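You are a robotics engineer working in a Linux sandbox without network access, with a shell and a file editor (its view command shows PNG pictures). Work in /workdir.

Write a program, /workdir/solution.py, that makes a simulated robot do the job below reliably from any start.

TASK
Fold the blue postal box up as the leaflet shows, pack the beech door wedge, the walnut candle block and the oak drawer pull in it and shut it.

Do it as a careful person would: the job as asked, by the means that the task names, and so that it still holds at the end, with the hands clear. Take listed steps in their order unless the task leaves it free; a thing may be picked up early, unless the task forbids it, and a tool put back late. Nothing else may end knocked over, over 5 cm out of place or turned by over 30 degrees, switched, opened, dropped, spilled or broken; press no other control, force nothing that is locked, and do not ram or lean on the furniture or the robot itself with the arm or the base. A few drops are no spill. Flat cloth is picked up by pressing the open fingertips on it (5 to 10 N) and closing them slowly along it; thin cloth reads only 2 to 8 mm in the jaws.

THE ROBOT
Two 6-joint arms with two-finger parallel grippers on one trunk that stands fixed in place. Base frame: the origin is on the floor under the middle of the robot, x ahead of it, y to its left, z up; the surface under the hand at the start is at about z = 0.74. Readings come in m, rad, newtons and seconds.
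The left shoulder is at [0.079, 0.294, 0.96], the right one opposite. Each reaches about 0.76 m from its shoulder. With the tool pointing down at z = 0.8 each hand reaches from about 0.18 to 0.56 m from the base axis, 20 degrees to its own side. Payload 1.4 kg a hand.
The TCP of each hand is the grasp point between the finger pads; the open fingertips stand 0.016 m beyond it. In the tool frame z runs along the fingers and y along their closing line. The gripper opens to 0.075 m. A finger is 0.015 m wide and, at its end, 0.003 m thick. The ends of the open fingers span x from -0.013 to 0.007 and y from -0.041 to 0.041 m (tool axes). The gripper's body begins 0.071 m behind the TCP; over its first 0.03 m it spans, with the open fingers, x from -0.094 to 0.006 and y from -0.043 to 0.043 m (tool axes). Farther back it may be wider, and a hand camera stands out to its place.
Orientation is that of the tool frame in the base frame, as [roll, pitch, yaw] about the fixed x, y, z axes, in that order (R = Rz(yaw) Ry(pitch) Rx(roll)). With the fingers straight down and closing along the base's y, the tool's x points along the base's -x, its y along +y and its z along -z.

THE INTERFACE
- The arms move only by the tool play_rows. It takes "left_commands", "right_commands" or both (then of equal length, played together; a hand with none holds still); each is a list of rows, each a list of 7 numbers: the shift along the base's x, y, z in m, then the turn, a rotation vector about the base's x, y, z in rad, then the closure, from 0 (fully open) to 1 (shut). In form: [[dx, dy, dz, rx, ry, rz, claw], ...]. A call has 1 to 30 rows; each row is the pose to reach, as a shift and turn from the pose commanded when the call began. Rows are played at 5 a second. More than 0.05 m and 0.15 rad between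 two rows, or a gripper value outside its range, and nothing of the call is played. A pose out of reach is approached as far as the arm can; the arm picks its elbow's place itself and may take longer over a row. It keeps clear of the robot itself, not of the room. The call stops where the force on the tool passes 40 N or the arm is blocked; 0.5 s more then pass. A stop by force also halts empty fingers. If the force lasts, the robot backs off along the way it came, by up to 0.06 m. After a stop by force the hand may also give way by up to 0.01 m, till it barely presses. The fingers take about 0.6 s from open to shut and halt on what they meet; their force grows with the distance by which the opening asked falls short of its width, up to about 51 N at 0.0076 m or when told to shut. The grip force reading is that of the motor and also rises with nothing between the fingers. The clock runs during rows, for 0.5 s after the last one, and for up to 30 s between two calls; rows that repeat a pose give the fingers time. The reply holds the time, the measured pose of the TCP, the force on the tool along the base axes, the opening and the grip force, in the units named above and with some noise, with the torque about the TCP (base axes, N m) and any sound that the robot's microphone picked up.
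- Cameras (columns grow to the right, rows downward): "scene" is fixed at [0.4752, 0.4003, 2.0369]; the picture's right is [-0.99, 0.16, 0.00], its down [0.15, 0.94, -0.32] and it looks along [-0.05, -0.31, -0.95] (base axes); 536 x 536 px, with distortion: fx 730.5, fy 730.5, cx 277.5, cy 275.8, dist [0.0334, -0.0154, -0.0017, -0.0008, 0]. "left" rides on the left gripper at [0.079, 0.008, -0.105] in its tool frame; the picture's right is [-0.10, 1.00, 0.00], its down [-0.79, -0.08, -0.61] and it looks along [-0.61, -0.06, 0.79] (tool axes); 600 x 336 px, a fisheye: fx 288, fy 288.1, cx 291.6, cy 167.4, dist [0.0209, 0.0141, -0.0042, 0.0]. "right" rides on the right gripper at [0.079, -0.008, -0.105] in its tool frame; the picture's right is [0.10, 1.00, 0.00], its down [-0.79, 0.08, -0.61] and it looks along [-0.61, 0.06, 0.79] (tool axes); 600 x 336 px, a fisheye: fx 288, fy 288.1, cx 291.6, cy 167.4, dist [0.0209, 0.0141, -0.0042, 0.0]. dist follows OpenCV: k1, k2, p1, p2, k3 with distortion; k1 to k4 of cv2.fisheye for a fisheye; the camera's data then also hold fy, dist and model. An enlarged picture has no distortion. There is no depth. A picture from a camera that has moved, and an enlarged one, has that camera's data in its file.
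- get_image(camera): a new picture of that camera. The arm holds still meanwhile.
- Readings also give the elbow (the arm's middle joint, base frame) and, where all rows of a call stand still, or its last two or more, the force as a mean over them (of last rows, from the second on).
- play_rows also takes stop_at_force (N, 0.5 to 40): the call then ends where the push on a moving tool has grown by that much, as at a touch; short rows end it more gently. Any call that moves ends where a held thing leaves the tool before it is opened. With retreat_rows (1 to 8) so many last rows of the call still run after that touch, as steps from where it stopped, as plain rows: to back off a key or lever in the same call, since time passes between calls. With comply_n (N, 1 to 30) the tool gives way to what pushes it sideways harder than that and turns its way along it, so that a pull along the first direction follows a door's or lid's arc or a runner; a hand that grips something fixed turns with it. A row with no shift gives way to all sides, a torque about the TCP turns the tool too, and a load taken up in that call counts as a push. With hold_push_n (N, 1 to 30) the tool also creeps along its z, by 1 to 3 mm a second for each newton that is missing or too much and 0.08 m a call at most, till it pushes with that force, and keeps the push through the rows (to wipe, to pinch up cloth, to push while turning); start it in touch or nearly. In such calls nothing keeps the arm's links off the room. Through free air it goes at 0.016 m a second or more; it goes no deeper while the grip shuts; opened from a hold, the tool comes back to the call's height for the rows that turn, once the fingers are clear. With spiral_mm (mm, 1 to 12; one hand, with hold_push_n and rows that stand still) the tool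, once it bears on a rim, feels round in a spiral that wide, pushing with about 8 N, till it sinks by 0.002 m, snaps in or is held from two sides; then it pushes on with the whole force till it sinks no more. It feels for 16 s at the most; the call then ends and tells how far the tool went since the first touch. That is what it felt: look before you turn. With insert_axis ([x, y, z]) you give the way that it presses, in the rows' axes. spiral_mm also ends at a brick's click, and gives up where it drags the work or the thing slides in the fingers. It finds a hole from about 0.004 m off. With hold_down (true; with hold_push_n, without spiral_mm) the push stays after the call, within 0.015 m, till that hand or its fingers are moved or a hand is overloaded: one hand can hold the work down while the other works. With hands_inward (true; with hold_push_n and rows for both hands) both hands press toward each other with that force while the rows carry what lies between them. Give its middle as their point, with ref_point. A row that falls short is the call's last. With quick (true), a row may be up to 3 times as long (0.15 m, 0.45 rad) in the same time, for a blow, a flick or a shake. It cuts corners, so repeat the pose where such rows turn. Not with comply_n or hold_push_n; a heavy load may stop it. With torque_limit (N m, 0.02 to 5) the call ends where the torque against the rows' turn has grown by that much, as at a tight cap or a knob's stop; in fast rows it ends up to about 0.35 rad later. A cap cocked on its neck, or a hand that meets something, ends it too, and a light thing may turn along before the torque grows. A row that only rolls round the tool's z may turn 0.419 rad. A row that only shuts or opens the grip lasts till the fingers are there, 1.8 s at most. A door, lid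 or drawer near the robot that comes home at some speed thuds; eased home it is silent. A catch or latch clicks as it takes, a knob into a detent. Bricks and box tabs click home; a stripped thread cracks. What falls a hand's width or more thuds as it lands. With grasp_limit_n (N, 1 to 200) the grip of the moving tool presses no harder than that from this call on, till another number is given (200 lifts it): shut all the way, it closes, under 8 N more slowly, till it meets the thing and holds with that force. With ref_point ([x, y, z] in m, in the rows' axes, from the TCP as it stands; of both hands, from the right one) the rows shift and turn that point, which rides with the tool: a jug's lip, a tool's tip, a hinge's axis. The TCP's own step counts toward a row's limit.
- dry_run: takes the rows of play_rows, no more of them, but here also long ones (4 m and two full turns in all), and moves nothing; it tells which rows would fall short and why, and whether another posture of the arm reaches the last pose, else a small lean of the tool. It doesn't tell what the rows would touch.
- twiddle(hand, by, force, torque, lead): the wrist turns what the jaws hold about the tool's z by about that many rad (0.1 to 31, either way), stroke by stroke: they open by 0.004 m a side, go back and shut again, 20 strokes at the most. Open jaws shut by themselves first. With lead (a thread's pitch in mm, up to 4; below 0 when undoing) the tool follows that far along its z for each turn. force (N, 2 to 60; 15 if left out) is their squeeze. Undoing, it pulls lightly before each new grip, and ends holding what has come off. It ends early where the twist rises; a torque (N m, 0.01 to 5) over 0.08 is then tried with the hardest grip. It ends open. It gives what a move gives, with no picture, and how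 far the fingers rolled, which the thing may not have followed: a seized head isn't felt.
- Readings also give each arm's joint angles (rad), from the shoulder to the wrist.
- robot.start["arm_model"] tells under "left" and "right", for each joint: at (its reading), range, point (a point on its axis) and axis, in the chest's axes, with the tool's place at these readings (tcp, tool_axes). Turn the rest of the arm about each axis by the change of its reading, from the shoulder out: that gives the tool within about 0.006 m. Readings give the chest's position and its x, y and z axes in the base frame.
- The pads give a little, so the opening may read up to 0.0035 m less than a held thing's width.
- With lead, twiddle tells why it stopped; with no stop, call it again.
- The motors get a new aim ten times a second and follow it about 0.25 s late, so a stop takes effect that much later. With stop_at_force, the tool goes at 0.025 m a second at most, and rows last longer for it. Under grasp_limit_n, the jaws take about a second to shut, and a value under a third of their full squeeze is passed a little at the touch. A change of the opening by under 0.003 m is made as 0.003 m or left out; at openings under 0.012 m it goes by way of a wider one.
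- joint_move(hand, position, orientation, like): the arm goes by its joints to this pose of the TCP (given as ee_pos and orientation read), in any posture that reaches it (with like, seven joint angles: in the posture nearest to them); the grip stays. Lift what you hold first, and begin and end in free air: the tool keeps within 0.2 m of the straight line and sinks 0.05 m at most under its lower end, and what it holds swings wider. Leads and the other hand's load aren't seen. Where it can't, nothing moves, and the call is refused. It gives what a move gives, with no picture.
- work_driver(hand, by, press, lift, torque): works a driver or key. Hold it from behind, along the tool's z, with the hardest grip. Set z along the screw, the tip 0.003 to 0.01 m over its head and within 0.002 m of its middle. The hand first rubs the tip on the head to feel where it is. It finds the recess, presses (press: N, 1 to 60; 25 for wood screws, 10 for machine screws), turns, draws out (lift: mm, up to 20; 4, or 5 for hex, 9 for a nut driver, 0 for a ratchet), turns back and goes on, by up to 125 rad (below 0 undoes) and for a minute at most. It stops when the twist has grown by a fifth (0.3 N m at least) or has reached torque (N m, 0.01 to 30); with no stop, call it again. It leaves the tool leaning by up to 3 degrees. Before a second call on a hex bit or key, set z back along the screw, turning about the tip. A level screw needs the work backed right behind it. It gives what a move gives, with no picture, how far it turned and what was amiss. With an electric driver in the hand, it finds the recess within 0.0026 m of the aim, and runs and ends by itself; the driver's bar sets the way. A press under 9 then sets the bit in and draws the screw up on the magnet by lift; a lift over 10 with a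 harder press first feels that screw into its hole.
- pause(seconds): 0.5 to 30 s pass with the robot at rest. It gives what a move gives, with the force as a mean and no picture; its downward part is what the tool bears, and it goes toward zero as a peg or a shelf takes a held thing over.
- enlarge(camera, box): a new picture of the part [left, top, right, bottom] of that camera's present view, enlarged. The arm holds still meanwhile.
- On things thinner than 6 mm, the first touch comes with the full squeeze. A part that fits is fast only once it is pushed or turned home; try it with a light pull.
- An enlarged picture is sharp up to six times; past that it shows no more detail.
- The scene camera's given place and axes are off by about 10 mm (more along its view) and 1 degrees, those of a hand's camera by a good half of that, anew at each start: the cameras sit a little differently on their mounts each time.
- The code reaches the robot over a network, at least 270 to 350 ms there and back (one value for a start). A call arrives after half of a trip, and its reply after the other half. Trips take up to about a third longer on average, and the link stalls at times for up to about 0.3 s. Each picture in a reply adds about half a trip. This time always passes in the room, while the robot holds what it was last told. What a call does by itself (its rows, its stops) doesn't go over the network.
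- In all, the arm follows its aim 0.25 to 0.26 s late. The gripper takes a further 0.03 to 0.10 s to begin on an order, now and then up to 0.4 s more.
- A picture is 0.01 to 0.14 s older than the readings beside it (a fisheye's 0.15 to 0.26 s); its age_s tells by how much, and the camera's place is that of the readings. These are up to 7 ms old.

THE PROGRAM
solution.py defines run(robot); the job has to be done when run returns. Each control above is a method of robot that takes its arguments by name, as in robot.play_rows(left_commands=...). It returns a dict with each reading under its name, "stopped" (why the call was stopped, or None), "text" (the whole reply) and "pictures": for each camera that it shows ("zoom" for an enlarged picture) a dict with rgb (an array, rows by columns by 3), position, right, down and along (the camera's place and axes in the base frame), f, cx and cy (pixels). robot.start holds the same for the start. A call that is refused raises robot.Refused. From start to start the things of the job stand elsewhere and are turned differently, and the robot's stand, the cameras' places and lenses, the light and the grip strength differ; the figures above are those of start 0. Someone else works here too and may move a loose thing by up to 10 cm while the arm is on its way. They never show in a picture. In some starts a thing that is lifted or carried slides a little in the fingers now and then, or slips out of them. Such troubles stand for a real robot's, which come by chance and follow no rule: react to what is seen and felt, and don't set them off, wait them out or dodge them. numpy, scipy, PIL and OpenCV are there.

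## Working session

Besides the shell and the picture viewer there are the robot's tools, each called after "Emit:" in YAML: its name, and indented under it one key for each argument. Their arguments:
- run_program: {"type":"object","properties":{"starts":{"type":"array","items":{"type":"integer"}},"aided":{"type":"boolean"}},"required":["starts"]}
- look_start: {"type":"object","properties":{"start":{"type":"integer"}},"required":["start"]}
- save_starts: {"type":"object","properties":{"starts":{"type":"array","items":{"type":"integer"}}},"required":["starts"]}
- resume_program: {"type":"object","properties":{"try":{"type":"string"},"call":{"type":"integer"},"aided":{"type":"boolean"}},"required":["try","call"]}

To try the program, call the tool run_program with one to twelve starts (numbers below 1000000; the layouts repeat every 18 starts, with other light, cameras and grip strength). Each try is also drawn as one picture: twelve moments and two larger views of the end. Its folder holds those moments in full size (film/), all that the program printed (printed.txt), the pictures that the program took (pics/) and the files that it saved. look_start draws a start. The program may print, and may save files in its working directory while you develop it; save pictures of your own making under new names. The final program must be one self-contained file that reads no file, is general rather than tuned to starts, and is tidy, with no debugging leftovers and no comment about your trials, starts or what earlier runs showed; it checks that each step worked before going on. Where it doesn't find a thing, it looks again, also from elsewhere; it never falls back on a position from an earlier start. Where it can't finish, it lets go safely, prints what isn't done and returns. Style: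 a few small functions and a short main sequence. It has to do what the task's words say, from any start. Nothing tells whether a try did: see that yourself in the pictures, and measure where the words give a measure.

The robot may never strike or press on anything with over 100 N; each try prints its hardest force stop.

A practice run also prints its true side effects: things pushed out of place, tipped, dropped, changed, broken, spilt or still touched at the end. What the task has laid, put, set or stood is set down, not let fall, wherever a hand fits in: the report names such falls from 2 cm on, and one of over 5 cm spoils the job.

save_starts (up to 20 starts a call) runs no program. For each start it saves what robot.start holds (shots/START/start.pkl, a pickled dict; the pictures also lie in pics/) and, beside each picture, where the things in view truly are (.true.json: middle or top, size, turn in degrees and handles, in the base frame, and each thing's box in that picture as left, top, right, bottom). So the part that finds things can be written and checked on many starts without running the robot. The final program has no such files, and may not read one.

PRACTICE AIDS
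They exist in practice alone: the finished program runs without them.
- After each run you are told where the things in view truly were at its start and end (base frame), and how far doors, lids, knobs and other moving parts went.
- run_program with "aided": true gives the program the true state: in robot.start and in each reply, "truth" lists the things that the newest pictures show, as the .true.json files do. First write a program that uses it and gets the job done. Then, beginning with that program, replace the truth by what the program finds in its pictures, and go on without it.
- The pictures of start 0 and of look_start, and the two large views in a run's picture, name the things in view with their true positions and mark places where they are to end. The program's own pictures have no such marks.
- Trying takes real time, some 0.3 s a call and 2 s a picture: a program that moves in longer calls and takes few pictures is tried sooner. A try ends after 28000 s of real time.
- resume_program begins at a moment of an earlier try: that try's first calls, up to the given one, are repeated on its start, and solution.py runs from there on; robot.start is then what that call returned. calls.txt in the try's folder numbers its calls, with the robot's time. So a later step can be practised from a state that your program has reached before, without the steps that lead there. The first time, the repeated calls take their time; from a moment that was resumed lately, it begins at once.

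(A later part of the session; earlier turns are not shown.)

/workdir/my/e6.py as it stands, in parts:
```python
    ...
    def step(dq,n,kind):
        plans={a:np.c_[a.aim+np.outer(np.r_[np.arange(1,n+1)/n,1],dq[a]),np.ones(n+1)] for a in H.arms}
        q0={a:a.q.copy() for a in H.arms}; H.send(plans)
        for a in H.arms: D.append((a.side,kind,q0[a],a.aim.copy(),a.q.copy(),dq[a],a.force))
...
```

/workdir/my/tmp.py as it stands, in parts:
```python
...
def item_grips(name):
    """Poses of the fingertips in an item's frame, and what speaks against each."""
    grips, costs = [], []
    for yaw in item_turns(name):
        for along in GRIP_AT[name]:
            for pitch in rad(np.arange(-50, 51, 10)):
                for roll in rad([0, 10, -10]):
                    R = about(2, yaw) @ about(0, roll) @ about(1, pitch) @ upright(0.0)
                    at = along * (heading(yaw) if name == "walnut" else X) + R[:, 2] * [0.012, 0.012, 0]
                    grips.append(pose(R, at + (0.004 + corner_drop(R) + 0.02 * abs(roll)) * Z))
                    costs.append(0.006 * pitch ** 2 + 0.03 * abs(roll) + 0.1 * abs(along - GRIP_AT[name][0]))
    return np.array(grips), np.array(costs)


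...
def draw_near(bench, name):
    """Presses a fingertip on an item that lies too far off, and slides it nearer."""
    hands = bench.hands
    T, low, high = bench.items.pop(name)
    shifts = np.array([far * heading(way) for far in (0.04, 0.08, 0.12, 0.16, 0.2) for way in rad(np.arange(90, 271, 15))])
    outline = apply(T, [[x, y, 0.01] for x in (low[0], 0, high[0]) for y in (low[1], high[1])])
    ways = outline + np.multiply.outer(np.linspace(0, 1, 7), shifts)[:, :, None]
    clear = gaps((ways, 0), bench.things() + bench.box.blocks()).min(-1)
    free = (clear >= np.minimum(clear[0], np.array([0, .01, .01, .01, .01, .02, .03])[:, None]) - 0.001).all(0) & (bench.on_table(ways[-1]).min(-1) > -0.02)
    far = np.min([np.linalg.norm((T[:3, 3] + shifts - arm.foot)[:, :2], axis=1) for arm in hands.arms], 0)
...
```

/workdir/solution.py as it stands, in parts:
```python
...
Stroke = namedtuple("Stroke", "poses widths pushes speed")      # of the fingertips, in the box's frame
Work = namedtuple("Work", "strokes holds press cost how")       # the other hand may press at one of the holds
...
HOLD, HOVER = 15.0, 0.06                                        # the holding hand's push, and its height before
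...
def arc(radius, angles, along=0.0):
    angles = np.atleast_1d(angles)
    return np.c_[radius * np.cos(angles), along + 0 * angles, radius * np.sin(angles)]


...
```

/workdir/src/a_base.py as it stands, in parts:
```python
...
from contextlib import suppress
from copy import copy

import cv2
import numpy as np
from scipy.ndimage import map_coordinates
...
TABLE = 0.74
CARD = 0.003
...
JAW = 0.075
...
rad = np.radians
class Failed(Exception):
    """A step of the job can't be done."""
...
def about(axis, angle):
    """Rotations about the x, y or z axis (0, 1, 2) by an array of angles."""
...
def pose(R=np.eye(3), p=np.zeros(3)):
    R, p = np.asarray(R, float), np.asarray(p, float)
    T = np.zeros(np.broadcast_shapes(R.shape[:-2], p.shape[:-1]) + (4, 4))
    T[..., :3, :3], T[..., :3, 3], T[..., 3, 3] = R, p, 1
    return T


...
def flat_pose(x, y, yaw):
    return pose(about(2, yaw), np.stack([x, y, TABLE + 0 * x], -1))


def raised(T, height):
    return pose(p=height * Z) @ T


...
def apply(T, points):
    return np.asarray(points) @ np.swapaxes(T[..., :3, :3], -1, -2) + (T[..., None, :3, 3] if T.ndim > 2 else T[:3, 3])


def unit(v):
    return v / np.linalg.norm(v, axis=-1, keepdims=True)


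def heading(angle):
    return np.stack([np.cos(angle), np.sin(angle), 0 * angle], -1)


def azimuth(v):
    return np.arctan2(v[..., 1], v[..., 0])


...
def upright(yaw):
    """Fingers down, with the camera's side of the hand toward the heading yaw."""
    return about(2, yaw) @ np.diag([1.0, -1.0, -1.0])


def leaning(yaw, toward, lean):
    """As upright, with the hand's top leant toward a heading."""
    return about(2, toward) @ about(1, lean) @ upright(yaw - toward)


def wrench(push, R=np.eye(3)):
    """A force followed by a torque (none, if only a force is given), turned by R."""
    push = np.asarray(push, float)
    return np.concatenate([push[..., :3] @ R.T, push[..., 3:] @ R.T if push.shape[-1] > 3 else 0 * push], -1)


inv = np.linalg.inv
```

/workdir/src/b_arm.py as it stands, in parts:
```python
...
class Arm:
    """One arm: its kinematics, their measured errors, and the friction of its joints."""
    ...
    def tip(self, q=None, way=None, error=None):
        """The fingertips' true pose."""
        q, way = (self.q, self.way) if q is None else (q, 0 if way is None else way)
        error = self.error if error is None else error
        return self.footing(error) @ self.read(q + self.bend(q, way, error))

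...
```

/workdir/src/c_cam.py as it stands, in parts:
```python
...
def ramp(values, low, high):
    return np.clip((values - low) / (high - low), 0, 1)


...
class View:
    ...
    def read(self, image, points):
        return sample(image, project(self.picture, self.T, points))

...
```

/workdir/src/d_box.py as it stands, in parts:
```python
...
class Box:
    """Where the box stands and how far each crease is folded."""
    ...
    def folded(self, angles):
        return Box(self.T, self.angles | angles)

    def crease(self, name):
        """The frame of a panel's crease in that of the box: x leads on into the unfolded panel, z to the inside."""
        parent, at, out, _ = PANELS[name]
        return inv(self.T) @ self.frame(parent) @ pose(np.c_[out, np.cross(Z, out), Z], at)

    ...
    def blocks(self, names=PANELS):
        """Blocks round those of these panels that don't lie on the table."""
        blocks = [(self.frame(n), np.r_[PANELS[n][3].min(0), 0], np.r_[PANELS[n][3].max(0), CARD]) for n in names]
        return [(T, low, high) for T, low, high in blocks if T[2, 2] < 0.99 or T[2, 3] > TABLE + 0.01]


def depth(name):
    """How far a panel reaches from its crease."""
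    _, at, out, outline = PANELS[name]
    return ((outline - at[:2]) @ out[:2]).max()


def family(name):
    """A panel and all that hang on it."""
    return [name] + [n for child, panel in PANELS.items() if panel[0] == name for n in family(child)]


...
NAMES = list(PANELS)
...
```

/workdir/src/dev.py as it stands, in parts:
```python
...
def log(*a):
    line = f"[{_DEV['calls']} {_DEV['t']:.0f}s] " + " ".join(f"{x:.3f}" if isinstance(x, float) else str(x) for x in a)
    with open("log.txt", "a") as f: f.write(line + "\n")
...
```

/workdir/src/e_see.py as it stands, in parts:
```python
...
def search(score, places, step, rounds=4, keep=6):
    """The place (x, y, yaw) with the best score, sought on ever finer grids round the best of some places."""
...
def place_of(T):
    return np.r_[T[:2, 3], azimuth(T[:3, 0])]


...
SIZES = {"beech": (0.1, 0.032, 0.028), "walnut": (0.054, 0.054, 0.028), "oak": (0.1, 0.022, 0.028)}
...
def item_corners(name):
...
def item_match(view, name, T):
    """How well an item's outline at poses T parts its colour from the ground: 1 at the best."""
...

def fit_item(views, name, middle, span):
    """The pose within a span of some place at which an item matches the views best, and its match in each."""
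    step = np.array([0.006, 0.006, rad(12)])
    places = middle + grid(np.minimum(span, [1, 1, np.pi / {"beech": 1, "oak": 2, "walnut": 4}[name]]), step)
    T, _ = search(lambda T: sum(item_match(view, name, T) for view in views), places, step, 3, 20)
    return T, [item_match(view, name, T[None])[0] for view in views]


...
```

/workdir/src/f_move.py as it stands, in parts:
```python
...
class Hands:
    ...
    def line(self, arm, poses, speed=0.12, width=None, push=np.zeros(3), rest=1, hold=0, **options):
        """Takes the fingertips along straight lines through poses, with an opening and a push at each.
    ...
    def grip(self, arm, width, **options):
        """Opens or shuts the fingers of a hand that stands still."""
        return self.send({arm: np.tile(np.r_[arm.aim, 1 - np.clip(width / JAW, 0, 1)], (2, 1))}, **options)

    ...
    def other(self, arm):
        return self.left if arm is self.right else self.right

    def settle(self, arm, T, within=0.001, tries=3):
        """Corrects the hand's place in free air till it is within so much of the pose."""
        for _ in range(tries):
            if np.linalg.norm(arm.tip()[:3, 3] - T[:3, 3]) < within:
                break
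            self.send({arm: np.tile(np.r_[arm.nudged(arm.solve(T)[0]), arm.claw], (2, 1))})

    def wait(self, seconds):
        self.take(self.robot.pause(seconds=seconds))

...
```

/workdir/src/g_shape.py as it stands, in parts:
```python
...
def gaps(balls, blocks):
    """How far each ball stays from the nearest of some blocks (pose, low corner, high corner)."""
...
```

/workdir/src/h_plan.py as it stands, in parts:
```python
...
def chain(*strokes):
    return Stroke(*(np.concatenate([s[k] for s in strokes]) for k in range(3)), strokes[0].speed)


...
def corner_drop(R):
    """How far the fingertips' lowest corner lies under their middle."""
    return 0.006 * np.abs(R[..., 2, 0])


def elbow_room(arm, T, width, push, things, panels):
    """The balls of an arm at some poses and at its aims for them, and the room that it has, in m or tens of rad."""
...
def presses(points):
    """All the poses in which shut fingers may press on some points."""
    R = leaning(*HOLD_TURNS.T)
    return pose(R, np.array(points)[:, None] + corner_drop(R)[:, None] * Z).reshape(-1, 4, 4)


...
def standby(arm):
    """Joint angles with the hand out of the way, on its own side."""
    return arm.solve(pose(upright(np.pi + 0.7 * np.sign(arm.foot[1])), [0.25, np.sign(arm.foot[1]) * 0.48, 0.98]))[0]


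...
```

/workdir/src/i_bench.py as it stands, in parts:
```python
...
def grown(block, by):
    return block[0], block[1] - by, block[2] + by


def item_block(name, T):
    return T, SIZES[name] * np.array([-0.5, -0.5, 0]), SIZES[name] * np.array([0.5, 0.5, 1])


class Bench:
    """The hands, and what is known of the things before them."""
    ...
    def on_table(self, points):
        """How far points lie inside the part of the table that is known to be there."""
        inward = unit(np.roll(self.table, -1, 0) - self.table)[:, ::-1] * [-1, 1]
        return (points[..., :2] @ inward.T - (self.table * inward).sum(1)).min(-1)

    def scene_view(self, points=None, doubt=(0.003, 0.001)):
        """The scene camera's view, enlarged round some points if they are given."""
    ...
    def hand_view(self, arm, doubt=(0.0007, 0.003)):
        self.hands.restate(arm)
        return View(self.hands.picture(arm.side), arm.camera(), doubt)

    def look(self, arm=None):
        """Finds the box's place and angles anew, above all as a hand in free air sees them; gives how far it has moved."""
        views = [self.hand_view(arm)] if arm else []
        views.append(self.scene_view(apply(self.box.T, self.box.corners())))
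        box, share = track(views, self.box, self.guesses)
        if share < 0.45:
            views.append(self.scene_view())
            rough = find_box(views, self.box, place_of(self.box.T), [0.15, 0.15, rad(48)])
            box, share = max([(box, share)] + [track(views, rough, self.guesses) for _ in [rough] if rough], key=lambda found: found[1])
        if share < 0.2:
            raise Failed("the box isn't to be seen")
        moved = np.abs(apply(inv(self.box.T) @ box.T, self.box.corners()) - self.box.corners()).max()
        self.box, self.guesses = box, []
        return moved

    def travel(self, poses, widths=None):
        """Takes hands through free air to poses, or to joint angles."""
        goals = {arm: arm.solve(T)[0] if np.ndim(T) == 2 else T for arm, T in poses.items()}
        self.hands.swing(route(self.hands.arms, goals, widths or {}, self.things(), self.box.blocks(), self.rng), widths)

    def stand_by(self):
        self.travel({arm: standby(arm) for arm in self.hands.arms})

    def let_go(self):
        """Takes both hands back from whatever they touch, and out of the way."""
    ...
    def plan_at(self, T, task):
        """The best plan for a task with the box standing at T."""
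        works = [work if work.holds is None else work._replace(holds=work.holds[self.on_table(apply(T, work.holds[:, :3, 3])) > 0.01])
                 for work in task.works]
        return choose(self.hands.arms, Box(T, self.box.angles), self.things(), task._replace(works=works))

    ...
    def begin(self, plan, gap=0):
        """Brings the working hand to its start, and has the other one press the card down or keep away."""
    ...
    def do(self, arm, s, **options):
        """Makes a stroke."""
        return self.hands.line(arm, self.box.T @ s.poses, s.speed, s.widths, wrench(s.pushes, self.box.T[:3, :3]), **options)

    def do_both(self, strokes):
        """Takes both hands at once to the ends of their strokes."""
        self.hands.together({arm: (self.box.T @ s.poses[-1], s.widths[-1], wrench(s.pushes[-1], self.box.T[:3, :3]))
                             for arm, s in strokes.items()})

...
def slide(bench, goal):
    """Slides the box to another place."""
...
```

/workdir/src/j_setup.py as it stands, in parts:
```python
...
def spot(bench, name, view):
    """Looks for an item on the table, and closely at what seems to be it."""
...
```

```bash
cd /workdir && python3 - <<'E'
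def sub(path, old, new, count=1):
    s=open(path).read(); assert old in s, (path, old); open(path,'w').write(s.replace(old,new,count))
sub('src/i_bench.py','''    def look(self, arm=None):''','''    def expect(self, name, likely, low, high):
        """Tells the next look at what angle a crease is likely to rest, and between which ones for sure."""
        self.box.angles[name] = likely
        self.guesses = [{name: angle} for angle in np.arange(low, high, 0.002 / min(depth(name) * len(family(name)), 0.12))]

    def look(self, arm=None):''')
E
cat > src/k_fold.py <<'E'


# ---------------------------------------------------------------- side walls, wings and flap

# For each kind of panel: how far it is bent (degrees), for how long (s), and at what angle it must rest at least.
FOLDS = {"side": (150, 12, 77), "ear": (165, 4, 79), "wing": (165, 5, 92), "flap": (100, 0.5, 42)}


def kind(name):
    return name.strip("+-").split()[-1]


def sprung(angle):
    """Where a crease comes to rest that was bent so far."""
    return 0.57 * (angle - rad(12))


def fold_each(bench, names, task_of, fold):
    """Folds panels till they stay up, always the one within the best reach first."""
    for _ in range(3 * len(names)):
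        names = [name for name in names if bench.box.angles[name] < rad(FOLDS[kind(name)][2])]
        if not names:
            return
        tasks = [task_of(bench.box, name) for name in names]
        fold(bench, bench.plan(max(tasks, key=lambda task: bench.plan_at(bench.box.T, task).room)))
    raise Failed("a panel doesn't stay up")


class Nip:
    """The jaws stand across a crease: the inner finger pins the card, the outer one takes the panel up and over."""

    def __init__(self, name, yaw, pitch, along):
        self.name, self.yaw, self.pitch, self.along = name, yaw, pitch, along

    def stroke(self, box, back, rolls, widths, press=0, lift=0, inward=0, height=0, squeeze=0, speed=0.05):
        """The inner finger stands so far back from the crease, and the hand rolls about its tip."""
        rolls, widths, press, lift, inward, height = np.broadcast_arrays(*map(np.atleast_1d, (rolls, widths, press, lift, inward, height)))
        none = np.zeros(len(rolls))
        R = leaning(self.yaw + none, np.pi + none, rolls) @ about(1, self.pitch)
        points = np.c_[none - back, none + self.along, CARD / 2 + height + corner_drop(R) + 0.002 * np.sin(rolls).clip(0)]
        pushes = np.c_[-inward, none, lift - press, none, -(press + lift) * widths / 2 * np.cos(rolls), none]
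        return stroke(box.crease(self.name), R, points, widths, pushes, speed, -X)._replace(widths=widths - squeeze)


def nip_task(box, name):
    middle, aside = (0.225 * box.crease(name)[1, 1], 0.02) if kind(name) == "wing" else (0, 0.04)
    nips = [Nip(name, yaw, pitch, middle + along) for along in (0, aside, -aside) for yaw in (np.pi / 2, -np.pi / 2)
            for pitch in rad([0, 15, -15, 30, -30])]
    return Task([Work([n.stroke(box, 0.025, 0, JAW, height=0.055), n.stroke(box, 0.025, rad([0, 30, 15]), [0.07, 0.06, 0.02], 20, 5)],
                      None, None, abs(n.pitch) / 140, n) for n in nips], [name])


def nip_over(bench, arm, nip, back, roll):
    """Shuts the jaws on a raised panel till it is bent as far as its kind needs, and keeps it so."""
    bend, dwell, _ = FOLDS[kind(nip.name)]
    bend = rad(bend)
    last = max(back * np.cos(roll) + depth(nip.name) * np.cos(bend - roll) + 0.0015, back * np.sin(bend) / np.sin(bend - roll))
    widths = np.linspace(arm.width, min(last, arm.width), 5)[1:]
    rolls = np.interp(widths, [back, back + 0.02], [roll, roll if roll > 0.5 else roll / 2])
    bench.do(arm, nip.stroke(bench.box, back, rolls, widths, 24, inward=3, speed=0.02))
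    bench.hands.wait(dwell)
    bench.box.angles[nip.name] = sprung(bend)


def nip_once(bench, arm, nip):
    """Bends a panel a stage further: first by friction at its edge, then from below."""
    box, r, rest = bench.box, depth(nip.name), bench.box.angles[nip.name]
    flat, tilt = rest < rad(4), rad(-2.5)
    back, inward = min(JAW - r * np.cos(rest) - 0.005, r + 0.004), 8 if flat else 6
    edge, roll = back + r * np.cos(rest), np.arctan2(0.013, back)
    bench.expect(nip.name, 2 * rest + rad(8), rest - rad(6), rad(112))
    bench.do(arm, chain(nip.stroke(box, back, tilt, JAW, height=[0.012, 0.005]),
                        nip.stroke(box, back, tilt, JAW, [3, 10, 21], [-1, -3, -3]),
                        nip.stroke(box, back, tilt, edge, 26, -3 * flat, np.linspace(2, inward, 4), squeeze=0.012)),
             grasp_limit_n=20 if flat else 15)
    under = not flat
    if arm.width > edge - 0.008 and rest < rad(45):
        rolls = np.linspace(0, 5.8 * r if flat else rad(30), 4)
        widths = back * np.cos(rolls) + r * np.cos(np.arcsin(np.minimum(np.sin(rest) + back / r * np.sin(rolls), 0.8)))
        bench.do(arm, nip.stroke(box, back, rolls, widths, 29, [2, 5, 4, 4], inward, squeeze=0.011, speed=0.03))
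        back, roll = -bench.place(arm, nip.name, -1)[0], rolls[-1]
        under = under and arm.width < widths[-1] - 0.008 and back > 0.018
    if under:
        nip_over(bench, arm, nip, back, roll)
    back, widths = -bench.place(arm, nip.name, -1)[0], np.minimum(arm.width + np.array([0.005, 0.03, JAW, JAW]), JAW)
    bench.do(arm, chain(nip.stroke(box, back, roll * np.array([1, 1, 0.5, 0]), widths, [24, 15, 10, 2]),
                        nip.stroke(box, back, 0, JAW, height=[0.004, 0.025])))
    bench.look(arm)


def nip_up(bench, plan):
    """Raises a panel with one hand, till it stays up."""
    arm, nip = plan.arm, plan.work.how
    bench.begin(plan)
    for _ in range(7):
        if bench.box.angles[nip.name] < rad(FOLDS[kind(nip.name)][2]):
            nip_once(bench, arm, nip)
    bench.hands.line(arm, [raised(arm.tip(arm.goal), 0.035)], grasp_limit_n=200)


# ---------------------------------------------------------------- the ears

class Ear:
    """The jaws stand astride an ear and turn with it about its crease, up to the angle last."""

    def __init__(self, name, flip, lean, last):
        self.name, self.flip, self.lean, self.last = name, flip, lean, last

    def stroke(self, box, angles, width, height=0.032):
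        frame = box.folded({"side" + self.name[-1]: np.pi / 2}).crease(self.name)
        out = arc(1, angles) @ frame[:3, :3].T
        yaw = azimuth(out * self.flip)
        points = frame[:3, 3] * [1, 1, 0] + (0.039 + 0.005 * self.flip) * out + np.multiply.outer(height + 0 * yaw, Z)
        return Stroke(pose(upright(yaw) @ about(1, -(heading(yaw) @ self.lean)), points), width + 0 * yaw, wrench(0 * points), 0.07)


def ear_task(box, name):
    side, end = 1 if name[-1] == "+" else -1, 1 if name[0] == "b" else -1
    holds = presses([[u, v, CARD] for u, v in ((-0.03 * side, -0.04 * end), (0, -0.11 * end), (0.05, -0.17), (-0.05, -0.17),
                                               (0.06, 0.18), (-0.06, 0.18), (0.06, 0.27), (-0.06, 0.27))])
    start, until = box.angles[name], rad(FOLDS["ear"][0])
    ears = [Ear(name, flip, lean, last) for last in (until, rad(125), rad(95)) if last > min(1.75 * start + 0.3, until - 0.01)
            for flip in (1, -1) for lean in (0 * X, 0.3 * X, -0.3 * X, 0.3 * Y, -0.3 * Y)]
    return Task([Work([ear.stroke(box, [start] * 2, 0.03, np.array([0.075, 0.032])), ear.stroke(box, np.linspace(start, ear.last, 7), 0.004),
                       ear.stroke(box, sprung(ear.last), 0.02, 0.075)], holds, -10 * Z,
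                      0.012 * (ear.last < until) + 0.004 * (until - ear.last) + 0.005 * np.linalg.norm(ear.lean), ear) for ear in ears],
                [name], [{name: angle} for angle in rad([45, 90, 135])])


def fold_ear(bench, plan):
    arm, ear = plan.arm, plan.work.how
    bench.begin(plan)
    box, start, rest = bench.box, bench.box.angles[ear.name], sprung(ear.last)
    bench.expect(ear.name, rest, start - rad(6), rad(112))
    bench.do(arm, ear.stroke(box, [start] * 2, 0.03, np.array([0.05, 0.032])))
    bench.hands.grip(arm, 0.0035)
    bench.do(arm, ear.stroke(box, np.linspace(start, ear.last, 12), 0.0035))
    bench.hands.wait(FOLDS["ear"][1])
    bench.do(arm, chain(ear.stroke(box, np.linspace(ear.last, rest, 6), np.linspace(0.008, 0.016, 6)), ear.stroke(box, rest, 0.02, 0.075)))
    bench.end(plan)


# ---------------------------------------------------------------- raising the front wall

class Pad:
    """The pad of the outer finger at the far edge of the front wall's panels, in the frame of that wall's crease."""
    r, lift, press, until = 0.1068, 2.6, 12, rad(80)

    def __init__(self, R, along):
        self.R, self.along = R, along * Y

    def stroke(self, box, points, pushes=(0, 0, 0), speed=0.06):
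        return stroke(box.crease("front"), self.R, points + self.along + corner_drop(self.R) * Z, 0.04, pushes, speed, X)

    def beside(self, *heights):
        return (self.r + 0.007) * X + np.outer(np.array(heights) - CARD / 2, Z)

    def lifting(self, box):
        """Lands beside the flat panels, presses on their edge and takes it up by friction."""
        up = rad([2, 10, 25, 45])
        pushes = arc(-self.press * np.array([1, 1, 0.7, 0.4]), 0.9 * up) + arc(self.lift * np.array([0.3, 0.8, 1, 1]), 0.9 * up + np.pi / 2)
        return [self.stroke(box, self.beside(0.015, 0.004, 0, 0), np.outer([0, 0, -3, -4], Z), 0.05),
                self.stroke(box, self.beside(0, 0, 0) - 0.007 * X, [[-4, 0, -3], [-8, 0, -3], [-self.press, 0, -2]], 0.02),
                self.stroke(box, arc(self.r - 0.003, up) - CARD / 2 * Z, pushes, 0.04), self.stroke(box, self.beside(0.04))]

    def entering(self, box):
        """Gets under the raised edge."""
        return [self.stroke(box, self.beside(0.03, 0.003, 0.001), speed=0.06),
                self.stroke(box, self.beside(0.001, 0.001) - 0.007 * X, np.outer([-2, -self.lift - 1], X), 0.03)]

    def behind(self, angles):
        """Where the pad's end is with the wall at these angles."""
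        angles = np.atleast_1d(angles)
        high = ramp(angles, rad(60), rad(90))
        sink = (1 - high) * np.interp(angles, rad([0, 10, 60]), [0, 0.006, 0.009])
        return arc(self.r - 0.009 * high, angles) + arc(CARD / 2, angles - np.pi / 2) - np.outer(sink, Z)

    def bending(self, box, angles, offset=0):
        angles = np.atleast_1d(angles)
        inward, onward = np.interp(angles, rad([10, 30, 55, 75]), [1.3, 1, 0.4, 0]), np.interp(angles, rad([35, 80]), [1.1, 0.7])
        return self.stroke(box, self.behind(angles) + offset, self.lift * (arc(-inward, angles) + arc(onward, angles + np.pi / 2)))

    def leaving(self, box):
        back = self.behind(np.linspace(self.until, 0.5 * self.until, 5) - rad(10))
        return self.stroke(box, np.vstack([back, back[-1] * X + (self.r + 0.025) * Z]), speed=0.08)


def front_task(box):
    frame, works = box.crease("front"), []
    for along in (0, 0.018, -0.018):
        holds = presses(apply(frame, [[-back, along + aside, CARD / 2] for back in (0.085, 0.11) for aside in (0, 0.018, -0.018)]))
        for yaw in (np.pi / 2, -np.pi / 2):
            for pitch in rad([0, 15, -15, 30, -30]):
                pad = Pad(leaning(yaw, 0, rad(5)) @ about(1, pitch), along)
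                strokes = [pad.stroke(box, pad.beside(0.05)), pad.lifting(box)[2], pad.bending(box, rad([60, 80])), pad.leaving(box)]
                works.append(Work(strokes, holds, 0.6 * pad.press * frame[:3, 0] - 20 * Z, abs(pitch) / 140, pad))
    return Task(works, family("front"), [{"front": angle} for angle in rad([45, 60, 80])])


def break_front(bench, arm, pad):
    """Breaks the front wall's crease, so that a fingertip fits under the far edge."""
    for _ in range(5):
        if bench.box.angles["front"] > rad(5):
            return
        bench.expect("front", rad(10), rad(-2), rad(25))
        for s in pad.lifting(bench.box):
            bench.do(arm, s, hold=20)
        bench.look(arm)
    raise Failed("the front wall doesn't come up")


def raise_front(bench):
    """Bends the front wall up till it stays well off the table."""
    if bench.box.angles["front"] > rad(25):
        return
    plan = bench.plan(front_task(bench.box))
    arm, pad = plan.arm, plan.work.how
    bench.begin(plan)
    break_front(bench, arm, pad)
    offset, angle = np.zeros(3), bench.box.angles["front"]
    bench.expect("front", sprung(pad.until), rad(-2), rad(55))
    for s in pad.entering(bench.box):
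        bench.do(arm, s, hold=HOLD)
    while angle < pad.until:
        angle = min(angle + rad(19), pad.until)
        bench.do(arm, pad.bending(bench.box, angle, offset), hold=HOLD)
        offset += 0.5 * (pad.behind(angle)[0] - bench.place(arm, "front", 1)) * [1, 0, 1]
    bench.do(arm, pad.leaving(bench.box), hold=10)
    bench.end(plan)
    if bench.box.angles["front"] < rad(25):
        raise Failed("the front wall doesn't stay up")


# ---------------------------------------------------------------- rolling the inner wall over the ears

ROLLED = {name: rad(angle) for name, angle in (("front", 90), ("rim", 77), ("inner", 102), ("side+", 88), ("side-", 88),
                                               ("front ear+", 90), ("front ear-", 90))}


class Roller:
    """The inner finger, which raises the front wall and rolls its top over the ears; the outer one backs the wall."""

    def __init__(self, R):
        self.R = R

    def stroke(self, box, points, widths=0.045, pushes=(0, 0, 0), speed=0.06, side=-X):
        return stroke(box.crease("front"), self.R, points + corner_drop(self.R) * Z, widths, pushes, speed, side)

    def centred(self, box, points, widths, pushes=(0, 0, 0), speed=0.06):
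        return self.stroke(box, np.array(points), widths, pushes, speed, 0 * X)

    def on_top(self, bends, front=np.pi / 2):
        """Where the finger is with the inner wall turned so far from the front wall."""
        bends = np.atleast_1d(bends)
        back = np.outer(np.interp(bends, rad([60, 120]), [0.003, 0]), X)
        return arc(0.0508, front) + arc(0.0069, front + bends / 2) + arc(0.031, front + bends) + arc(CARD / 2, front + bends - np.pi / 2) + back

    def raising(self, box):
        """Comes down behind the wall and pushes it upright."""
        front, bend = box.angles["front"], box.angles["rim"] + box.angles["inner"]
        angles = np.linspace(front, np.pi / 2, 4)
        if bend < rad(25):
            points, start = arc(0.107, angles) + [0.006, 0, -0.018], [[0.014, 0, 0.038], [0.014, 0, 0]]
        else:
            points, start = self.on_top(bend + 0 * angles, angles), [[0.025, 0, 0.04], [0.018, 0, 0.004]]
        return self.stroke(box, np.vstack([points[0] + start, points]), pushes=np.vstack([0 * X, 0 * X, arc(1.5, angles + np.pi / 2)]))

    def rolling(self, box, bends, offset=0):
        bends = np.atleast_1d(bends)
        points = self.on_top(bends)
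        pushes = arc(-np.interp(bends, rad([30, 70]), [7, 5]), bends) - np.outer(np.interp(bends, rad([0, 50]), [3, 0]), Z)
        pushes[:, 0] = np.minimum(pushes[:, 0], 0)
        widths = np.interp(bends, rad([95, 115]), [0.012, 0.002]) - points[:, 0]
        return self.stroke(box, points + offset, np.where(bends < rad(80), 0.05, widths), pushes)

    def pinching(self, box):
        """Slides down the doubled wall and lets go slowly, so that the tabs drop into the mouths of their slots."""
        high, low = [-0.0035, 0, 0.02], [-0.0035, 0, 0.008]
        return [self.centred(box, [high] * 2, 0.004), self.centred(box, [high, low, low], 0.008, -8 * Z, 0.03),
                self.centred(box, [low] * 2, 0.0115), self.centred(box, [low] * 2, 0.015)]

    def pressing(self, box, along, force):
        top = np.array([-0.006, along, 0.054])
        return self.centred(box, top + np.outer([0.012, 0, 0, 0, 0, 0.012], Z), 0.003, np.outer([0, 2, force, force, 0, 0], -Z))


def roll_task(box):
    holds = presses([[u, v, CARD] for v in (0.05, 0.11, 0.18, 0.26) for u in (0, 0.02, -0.02)])
    rollers = [Roller(upright(yaw) @ about(1, pitch)) for yaw in (np.pi / 2, -np.pi / 2) for pitch in rad([0, 15, -15, 30, -30])]
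    return Task([Work([roller.raising(box), roller.rolling(box, rad([10, 60, 100, 175]))], holds, np.array([0, -4.2, -HOLD]),
                      abs(roller.R[2, 0]) / 140, roller) for roller in rollers],
                family("front"), [{"front": a, "rim": b, "inner": b} for a, b in rad([[45, 0], [90, 0], [90, 25], [90, 50]])])


def roll_over(bench, arm, roller):
    """Turns the inner wall down over the ears and pinches it upright."""
    box, bends = bench.box, rad(np.arange(181))
    offset, bend = np.zeros(3), box.angles["rim"] + box.angles["inner"]
    bench.do(arm, roller.raising(box), hold=HOLD)
    bench.guesses = [ROLLED] + [{"front": f, "rim": b, "inner": b} for f in rad(np.arange(36, 62, 3)) for b in rad(np.arange(0, 58, 3))]
    for _ in range(14):
        goal = min(bend + rad(25), rad(160))
        bench.do(arm, roller.rolling(box, goal, offset), hold=HOLD)
        place = bench.place(arm, "front", -1) * [1, 0, 1]
        offset += 0.5 * (roller.on_top(goal)[0] - place)
        bend = bends[np.linalg.norm(roller.on_top(bends) - place, axis=1).argmin()]
        log("   bend", np.degrees(bend), "offset", offset * 1e3)
        if bend > rad(135):
            break
    bench.hands.grip(arm, 0.004)
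    for s in roller.pinching(box):
        bench.do(arm, s, hold=10)
    wall = bench.place(arm, "front")
    bench.do(arm, roller.centred(box, [wall, wall * [1, 1, 0] + 0.075 * Z], 0.018), hold=10)
    bench.box = box.folded({name: ROLLED[name] for name in ("front", "rim", "inner")})
    bench.look(arm)


def roll_front(bench):
    """Rolls the front wall's top over the ears, and presses on it till both tabs have clicked home."""
    plan = bench.plan(roll_task(bench.box))
    arm, roller = plan.arm, plan.work.how
    bench.begin(plan)
    if bench.box.angles["front"] < rad(80):
        bench.hands.clicks = 0
        roll_over(bench, arm, roller)
    for along, force in ((0, 16), (0.045, 24), (-0.045, 24), (0, 30)):
        if bench.hands.clicks < 2 and bench.box.angles["front"] > rad(80):
            bench.do(arm, roller.pressing(bench.box, along, force), hold=10)
    bench.end(plan)
    if bench.hands.clicks < 2:
        raise Failed("the inner wall's tabs don't click home")
E
cat > src/l_pack.py <<'E'


# ---------------------------------------------------------------- packing

GRIP_AT = {"beech": (-0.015, -0.032, 0.005), "walnut": (0, 0.012, -0.012), "oak": (0, 0.028, -0.028)}
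TOPS = {"beech": [(-0.03, 0, 0.026), (0, 0, 0.019), (0.03, 0, 0.011)], "walnut": [(0, 0, 0.025)],
        "oak": [(0, 0, 0.028), (0.028, 0, 0.028), (-0.028, 0, 0.028)]}
SLOTS = {"oak": (-0.051, -0.002), "beech": (0.044, -0.002), "walnut": (-0.006, 0.035)}      # in the box, or mirrored
ROOM = np.array([[-0.07, -0.062], [0.07, 0.074]])       # the part of the floor that the wings and the flap leave free
Carry = namedtuple("Carry", "room arm grip mirror slot")


def item_turns(name):
    return np.arange(0, 2 * np.pi, np.pi / 2 if name == "walnut" else np.pi)


def item_grips(name):
    """Poses of the fingertips in an item's frame, and what speaks against each."""
    grips, costs = [], []
    for yaw, along, pitch, roll in product(item_turns(name), GRIP_AT[name], rad(np.arange(-50, 51, 10)), rad([0, 10, -10])):
        R = about(2, yaw) @ about(0, roll) @ about(1, pitch) @ upright(0.0)
        at = along * (heading(yaw) if name == "walnut" else X) + R[:, 2] * [0.012, 0.012, 0]
        grips.append(pose(R, at + (0.004 + corner_drop(R) + 0.02 * abs(roll)) * Z))
        costs.append(0.006 * pitch ** 2 + 0.03 * abs(roll) + 0.1 * abs(along - GRIP_AT[name][0]))
    return np.array(grips), np.array(costs)


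def jaws_for(bench, name):
    """The opening with which the fingers go down beside an item: narrower in the box."""
    return min(SIZES[name][1] + (0.012 if in_box(bench, bench.items[name]) else 0.026), JAW)


def in_box(bench, T):
    return (np.abs(apply(inv(bench.box.T), T[:3, 3])[:2]) < 0.085).all()


def best_carry(bench, name, box):
    """The arm, the grip and the item's place in a box that leave the most room."""
    T, (grips, costs) = bench.items[name], item_grips(name)
    contents = [grown(item_block(other, box.T @ at), -0.006) for other, at in bench.packed.items()]
    things, panels, best = bench.things(name) + contents, box.blocks(), Carry(-1, None, None, None, None)
    for arm in bench.hands.arms:
        def room(poses, width):
            return elbow_room(arm, np.array(poses), width, 0 * Z, things, panels)[3].min(0)
        picking = np.minimum(room([raised(T @ grips, height) for height in (0, 0.05, 0.08)], jaws_for(bench, name)), 0.01)
        able = np.argsort(costs - picking)[:120]
        for mirror, yaw in product(bench.mirrors, item_turns(name)):
            slot = pose(about(2, yaw + np.pi / 2), [mirror * SLOTS[name][0], SLOTS[name][1], CARD])
            down = box.T @ slot @ grips[able]
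            score = np.minimum(picking[able], room([down, raised(down, 0.07)], SIZES[name][1] + 0.008)) - costs[able]
            if score.max() > best.room:
                best = Carry(score.max(), arm, grips[able[score.argmax()]], mirror, slot)
    return best


def refit(bench, name, views, span=(0.018, 0.018, 0.3)):
    """Finds an item more exactly near its known place; tells whether it is there."""
    T, matches = fit_item(views, name, place_of(bench.items[name]), span)
    log("refit", name, (place_of(T) - place_of(bench.items[name])) * [1e3, 1e3, 57], np.round(matches, 2))
    if max(matches) > 0.4:
        bench.items[name] = raised(T, CARD * in_box(bench, T))
    return max(matches) > 0.4


def close_view(bench, name):
    return bench.scene_view(apply(bench.items[name], 2 * item_corners(name)))


def lies_in_box(bench, name):
    """Looks for an item all over the box's floor."""
    view = bench.scene_view(apply(bench.box.T, bench.box.corners(["floor", "side+", "side-"])))
    T, (match,) = fit_item([view], name, place_of(bench.box.T), [0.078, 0.078, np.pi], bench.contents())
    log("in box", name, match)
    if match > 0.5 and in_box(bench, T):
        bench.items[name] = raised(T, CARD)
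    return name in bench.items


def find_item(bench, name):
    """Looks for an item where it was, then in the box and over the whole table, at last with the hands' cameras."""
    if name in bench.items and refit(bench, name, [close_view(bench, name)]):
        return
    bench.items.pop(name, None)
    bench.stand_by()
    if lies_in_box(bench, name) or spot(bench, name, bench.scene_view()):
        return
    for arm, yaw in product(bench.hands.arms, (np.pi, 0.0)):
        T = pose(leaning(yaw, np.pi, 0.4), [0.48, 0.6 * arm.foot[1], TABLE + 0.2])
        bench.travel({arm: T, bench.hands.other(arm): standby(bench.hands.other(arm))})
        if spot(bench, name, bench.hand_view(arm)):
            return
    raise Failed(f"the {name} piece isn't to be seen")


def holds_item(arm):
    return arm.width > 0.012


def pick_up(bench, name, carry):
    """Takes an item from where a close look shows it; tells whether the hand has it."""
    hands, arm, before = bench.hands, carry.arm, bench.items[name]
    bench.travel({arm: raised(before @ carry.grip, 0.06), hands.other(arm): standby(hands.other(arm))}, {arm: jaws_for(bench, name)})
    if not refit(bench, name, [bench.hand_view(arm), close_view(bench, name)]):
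        return False
    T = bench.items[name] @ carry.grip
    hands.line(arm, [raised(T, 0.035), raised(T, 0.01), T], 0.07)
    hands.grip(arm, 0, grasp_limit_n=35)
    hands.line(arm, [raised(T, 0.08)], 0.1)
    log("  held", arm.width * 1e3)
    return holds_item(arm)


def set_down(bench, arm, T):
    """Lowers what the hand holds till it stands, and lets go."""
    hands = bench.hands
    hands.line(arm, [raised(T, 0.034)], 0.08)
    hands.settle(arm, raised(T, 0.034), 0.0015, 2)
    hands.line(arm, [raised(T, 0.004), raised(T, -0.004)], 0.05)
    hands.grip(arm, arm.width + 0.011, grasp_limit_n=200)
    hands.line(arm, [raised(T, 0.07)], 0.1)


def put_in(bench, name, carry):
    """Carries the item in the hand to its place in the box."""
    arm, came_from = carry.arm, bench.items.pop(name)
    ends = np.outer([-1, 1], X) * (SIZES[name][0] / 2 - 0.015) + 0.014 * Z
    arm.load = np.c_[apply(inv(carry.grip), np.linspace(*ends, 4)), np.full(4, 0.02)]
    try:
        bench.travel({arm: raised(bench.box.T @ carry.slot @ carry.grip, 0.07)})
        bench.look(arm)
        if holds_item(arm):
            set_down(bench, arm, bench.box.T @ carry.slot @ carry.grip)
            bench.items[name], bench.mirrors = bench.box.T @ carry.slot, [carry.mirror]
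    except Failed:
        bench.travel({arm: raised(came_from @ carry.grip, 0.08)})
        set_down(bench, arm, came_from @ carry.grip)
        raise
    finally:
        arm.load = Arm.load


def draw_near(bench, name):
    """Presses a fingertip on an item that lies too far off, and slides it nearer."""
    hands, T = bench.hands, bench.items[name]
    things, panels = bench.things(name), bench.box.blocks()
    shifts = np.array([far * heading(way) for far in (0.04, 0.08, 0.12, 0.16, 0.2) for way in rad(np.arange(90, 271, 15))])
    ways = apply(T, item_corners(name)) + np.multiply.outer(np.linspace(0, 1, 7), shifts)[:, :, None]
    clear = gaps((ways, 0), things + panels).min(-1)
    free = (clear >= np.minimum(clear[0], np.linspace(0, 0.03, 7)[:, None]) - 0.001).all(0) & (bench.on_table(ways[-1]).min(-1) > -0.02)
    far = np.min([np.linalg.norm((T[:3, 3] + shifts - arm.foot)[:, :2], axis=1) for arm in hands.arms], 0)
    shift = shifts[np.argmin(np.maximum(far, 0.48) + 0.1 * np.linalg.norm(shifts, axis=1) + ~free)]
    R = leaning(*rad(list(product(range(0, 360, 20), range(120, 241, 15), (20, 35, 45, 52, 58, 63)))).T)
    downs = pose(R[:, None], apply(T, TOPS[name]) + corner_drop(R)[:, None, None] * Z).reshape(-1, 4, 4)
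    rooms = np.array([elbow_room(arm, np.stack([raised(downs, 0.04), downs, pose(p=shift) @ downs]), 0, -5 * Z, things, panels)[3].min(0)
                      for arm in hands.arms])
    side, best = np.unravel_index((np.minimum(rooms, 0.01) - 0.005 * downs[:, 2, 2] - 0.002 * bench.rng.random(rooms.shape)).argmax(), rooms.shape)
    log("draw", name, shift, rooms[side, best], np.round(downs[best, :3, 2], 2))
    if rooms[side, best] < -0.006:
        raise Failed(f"the {name} piece is out of reach")
    arm, down = hands.arms[side], downs[best]
    bench.travel({arm: raised(down, 0.04), hands.other(arm): standby(hands.other(arm))}, {arm: 0})
    if refit(bench, name, [bench.hand_view(arm), close_view(bench, name)]):
        down = bench.items[name] @ inv(T) @ down
        hands.line(arm, [raised(down, 0.006), down, down, down], 0.06, push=np.outer([0, -1, -4, -5], Z))
        hands.line(arm, [down, pose(p=shift) @ down], 0.06, push=2 * unit(shift) - 5 * Z)
        hands.line(arm, [arm.tip(), raised(arm.tip(), 0.06)], 0.1)
        bench.items[name] = pose(p=shift) @ bench.items[name]


def make_reachable(bench, name, room):
    """Slides the box to where a hand can take an item to it, or else draws the item nearer."""
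    places, costs = bench.places()
    for k in np.argsort(costs + 0.004 * bench.rng.random(len(costs)))[:200:8]:
        if best_carry(bench, name, Box(places[k], bench.box.angles)).room > max(room + 0.003, -0.002):
            return slide(bench, places[k])
    draw_near(bench, name)


def pack(bench, name):
    """Puts an item in the box; if it slips on the way or comes to lie badly, it is taken anew."""
    for _ in range(8):
        find_item(bench, name)
        T = inv(bench.box.T) @ bench.items[name]
        corners = apply(T, item_corners(name))[:, :2]
        if (corners > ROOM[0]).all() and (corners < ROOM[1]).all():
            bench.packed[name] = T
            del bench.items[name]
            return
        carry = best_carry(bench, name, bench.box)
        log("carry", name, carry.room, carry.arm.side, carry.mirror, np.round(carry.grip[:3, 3] * 1e3), np.round(carry.grip[:3, 2], 2))
        if carry.room < -0.005:
            make_reachable(bench, name, carry.room)
        elif pick_up(bench, name, carry):
            put_in(bench, name, carry)
    raise Failed(f"the {name} piece doesn't get into the box")


def pack_all(bench):
    for name in SLOTS:
        if name not in bench.packed:
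            pack(bench, name)
E
cat > src/m_lid.py <<'E'


# ---------------------------------------------------------------- the back wall and the lid

SHUT = {"back": rad(88), "lid": rad(93), "flap": rad(86), "wing+": rad(92), "wing-": rad(92)}


class Closer:
    """The hand that takes the lid over, leaning back; places are those of its front finger, from the back wall's crease."""

    def __init__(self, yaw, pitch, along):
        self.R, self.along, self.cost = leaning(yaw, 0, rad(31)) @ about(1, pitch), along, abs(pitch) / 150 + abs(along) / 30

    def stroke(self, box, points, widths=0, pushes=(0, 0, 0)):
        return stroke(box.crease("back"), self.R, np.array(points) + self.along * Y + corner_drop(self.R) * Z, widths, pushes, 0.07, -X)

    def lifting(self, box, angles, width, back=0, pull=0):
        """The jaws stand astride the flap and take the lid's end up."""
        angles, back = np.broadcast_arrays(np.atleast_1d(angles), back)
        R = about(1, -0.6 * angles) @ self.R
        points = arc(0.204, angles, self.along) - R[:, :, 2] * (0.018 + back[:, None])
        return stroke(box.crease("back"), R, points, width, arc(pull, angles + 0.6), 0.08)

    def raising(self, box):
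        """From behind the lid's end to the back wall, which it pushes upright."""
        points = np.array([[235, 0, 75], [200, 0, 70], [150, 0, 110], [95, 0, 150], [45, 0, 150], [20, 0, 100], [3, 0, 45], [3, 0, 45]]) / 1e3
        return self.stroke(box, points, 0, np.outer([0, 0, 1, 1, 1.5, 2.5, 4, 4], -X))

    def pushing(self, box, angles, offset=0):
        """Behind the lid, with the back wall and the lid together bent so far."""
        angles = np.atleast_1d(angles)
        r = np.interp(angles, rad([45, 75, 100, 135, 145, 180]), [0.158, 0.138, 0.135, 0.074, 0.061, 0.058])
        points = arc(0.051, np.minimum(angles, np.pi / 2)) + arc(r, angles) + arc(0.004, angles - np.pi / 2)
        return self.stroke(box, points - np.outer(np.interp(angles, rad([45, 75]), [0.018, 0]), Z) + offset,
                           np.interp(angles, rad([100, 135]), [0, 0.073]), arc(np.interp(angles, rad([110, 135]), [1.5, 0]), angles + np.pi / 2))

    def on_lid(self, box, x, z, pushes=(0, 0, 0)):
        """The front finger is on the lid, and the other one behind the back wall."""
        return self.stroke(box, [x, 0, z], 0.073, pushes)


CLOSERS = [Closer(*how) for how in product((np.pi / 2, -np.pi / 2), rad([0, 15, -15, 30, -30]), (0, 0.03, -0.03))]


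def back_task(box):
    holds = presses([[u, v, CARD] for v in (0.02, -0.01) for u in (0, 0.025, -0.025)])
    start = box.angles["back"]
    return Task([Work([c.lifting(box, start, 0.036, 0.05), c.lifting(box, [start, rad(35), rad(68)], 0.02), c.raising(box)],
                      holds, -HOLD * Z, c.cost, c) for c in CLOSERS], family("back"), [{"back": a} for a in rad([30, 60, 90])], 0.003)


def raise_back(bench):
    """Takes the lid's end up by the flap, then pushes the back wall upright."""
    plan = bench.plan(back_task(bench.box))
    arm, closer = plan.arm, plan.work.how
    bench.begin(plan)
    box, start = bench.box, bench.box.angles["back"]
    bench.expect("back", rad(32), rad(-2), rad(50))
    bench.do(arm, closer.lifting(box, start, 0.036, [0.025, 0]), hold=HOLD)
    bench.hands.grip(arm, 0)
    bench.do(arm, closer.lifting(box, np.linspace(start, rad(68), 8)[1:], 0, pull=2), hold=HOLD)
    bench.do(arm, closer.lifting(box, rad([60, 50, 40, 32]), 0), hold=HOLD)
    bench.do(arm, chain(closer.lifting(box, rad(32), 0.036, [0, 0, 0, 0.045]), closer.stroke(box, [0.24, 0, 0.15], 0.02)), hold=HOLD)
    bench.look(arm)
    if bench.box.angles["back"] < rad(22):
        raise Failed("the back wall doesn't come up")
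    bench.expect("back", rad(40), rad(20), rad(60))
    bench.do(arm, closer.raising(bench.box), hold=HOLD)
    bench.do(arm, closer.stroke(bench.box, np.array([[30, 0, 70], [80, 0, 120], [170, 0, 140], [200, 0, 170]]) / 1e3), hold=HOLD)
    bench.end(plan)


def tucking(box, R, along, x, z, push=0):
    """The upper finger of the hand that leans out over the front wall, in the frame of that wall's crease."""
    return stroke(box.crease("front"), R, np.array([x, along, z]) + corner_drop(R) * Z, 0.01, -push * X, 0.08, -X)


def shut_task(box):
    turns = [leaning(yaw, 0, lean) @ about(1, pitch) for lean, pitch, yaw in product(rad([40, 32]), rad([0, 15, -15, 30, -30]), rad([90, -90]))]
    holds = np.array([tucking(box, R, along, -0.006, 0.0535).poses[0] for along in (0, 0.025, -0.025) for R in turns])
    return Task([Work([c.pushing(box, box.angles["back"] + box.angles["lid"], [0.04, 0, 0]), c.pushing(box, rad([75, 100, 120, 135, 156, 180]))],
                      holds, -HOLD * Z, c.cost, c) for c in CLOSERS],
                family("back"), [{"back": a, "lid": b} for a, b in rad([[60, 0], [90, 0], [90, 22], [90, 45]])], 0.003)


def lower_lid(bench, plan, tuck):
    """Takes the lid over till the flap hangs just before the front wall; gives how much higher the hand has to aim."""
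    box, arm, closer, tucker = bench.box, plan.arm, plan.work.how, bench.hands.other(plan.arm)
    start = box.angles["back"] + box.angles["lid"]
    for angles in np.array_split(np.linspace(start, rad(135), 10), 4):
        bench.do(arm, closer.pushing(box, angles), hold=HOLD)
    offset = np.zeros(3)
    for k, point in enumerate(np.array([[-47, 0, 96], [-48, 0, 86], [-50, 0, 81.5]]) / 1e3):
        if k == 1:
            bench.do(tucker, chain(tuck(-0.006, 0.0535), tuck(-0.003, 0.06), tuck(0.03, 0.075), tuck(0.045, 0.095)))
        bench.do(arm, closer.on_lid(box, *(point + offset)[::2]), hold=HOLD * (k == 0))
        offset += 0.7 * (point - bench.place(arm, "back", -1)) * [1, 0, 1]
    return offset[2]


def tuck_flap(bench, plan, tuck, offset):
    """One hand pushes the flap in behind the front wall, while the other one presses the lid down."""
    box, arm, closer, tucker = bench.box, plan.arm, plan.work.how, bench.hands.other(plan.arm)
    for x, z, push in ((0.01, 0.093, 1), (-0.005, 0.085, 3), (-0.013, 0.083, 3.5), (-0.014, 0.083, 4)):
        bench.do_both({tucker: tuck(x, z, push), arm: closer.on_lid(box, -0.061, 0.0815 + offset, -X)})
        offset += 0.6 * (0.0815 - bench.place(arm, "back", -1)[2])
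    for low, z, press in ((0.072, 0.077, 1), (0.061, 0.072, 2), (0.061, 0.066, 5), (0.061, 0.063, 8), (0.061, 0.063, 11)):
        bench.do_both({tucker: tuck(-0.013, low, 4), arm: closer.on_lid(box, -0.061, z + offset, -X - press * Z)})
        if bench.place(arm, "back", -1)[2] < 0.066:
            break
    bench.do_both({tucker: tuck(0.01, 0.08), arm: closer.on_lid(box, -0.059, 0.063 + offset, -X - press * Z)})
    bench.do(tucker, tuck(0.04, 0.11))
    bench.do(arm, closer.on_lid(box, -0.059, 0.054, -14 * Z))
    bench.hands.wait(5)
    bench.do(arm, chain(closer.on_lid(box, -0.055, 0.065), closer.on_lid(box, -0.02, 0.13)))


def shut_lid(bench):
    plan = bench.plan(shut_task(bench.box))
    bench.begin(plan, 0.01)
    hold = inv(bench.box.crease("front")) @ plan.hold
    tuck = partial(tucking, bench.box, hold[:3, :3], hold[1, 3])
    bench.guesses = [SHUT] + [{"back": a, "lid": b} for a in rad(np.arange(40, 68, 2)) for b in rad(np.arange(30, 60, 2.5))]
    tuck_flap(bench, plan, tuck, lower_lid(bench, plan, tuck))
    bench.box = bench.box.folded({name: SHUT[name] for name in ("back", "lid")})
    bench.look(bench.hands.other(plan.arm))
    if bench.box.angles["back"] + bench.box.angles["lid"] < rad(172):
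        raise Failed("the lid doesn't stay shut")
E
cat > src/n_main.py <<'E'


# ---------------------------------------------------------------- the job

STEPS = [("finding the things", calibrate),
         ("folding the side walls up", lambda bench: fold_each(bench, ["side+", "side-"], nip_task, nip_up)),
         ("folding the ears in", lambda bench: fold_each(bench, [name for name in NAMES if kind(name) == "ear"], ear_task, fold_ear)),
         ("folding the front wall up", raise_front),
         ("rolling the inner wall in", roll_front),
         ("folding the wings and the flap up", lambda bench: fold_each(bench, ["wing+", "wing-", "flap"], nip_task, nip_up)),
         ("folding the back wall up", raise_back),
         ("packing the three pieces", pack_all),
         ("shutting the lid", shut_lid)]


def attempt(bench, step, tries=4):
    """Does a step; where it goes wrong, lets go, looks again and starts it over. Tells whether it got done."""
    for k in range(tries):
        try:
            if k:
                bench.let_go()
            if k and step is not calibrate:
                bench.look()
            step(bench)
            return True
        except (Failed, bench.hands.robot.Refused) as trouble:
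            print(trouble)
    return False


def run(robot):
    bench = Bench(robot)
    left = list(dropwhile(lambda step: attempt(bench, step[1]), STEPS))
    with suppress(Failed, robot.Refused):
        bench.let_go()
    print("Not done: " + ", ".join(what for what, _ in left) if left else "The box is folded, packed and shut.")
E
python3 - <<'E'
def sub(path, old, new, count=1):
    s=open(path).read(); assert old in s, (path, old); open(path,'w').write(s.replace(old,new,count))
sub('src/a_base.py','from copy import copy\n','from copy import copy\nfrom functools import partial\nfrom itertools import dropwhile, product\n')
sub('src/e_see.py','''def fit_item(views, name, middle, span):
    """The pose within a span of some place at which an item matches the views best, and its match in each."""''','''def fit_item(views, name, middle, span, taken=()):
    """The pose within a span of some place, and off the blocks taken, at which an item matches the views best, and its match in each."""''')
sub('src/e_see.py','''    T, _ = search(lambda T: sum(item_match(view, name, T) for view in views), places, step, 3, 20)''','''    places = places[gaps((flat_pose(*places.T)[:, :3, 3], 0), taken) > 0.008]
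    T, _ = search(lambda T: sum(item_match(view, name, T) for view in views), places, step, 3, 20)''')
E
```

```text
(no output)
```

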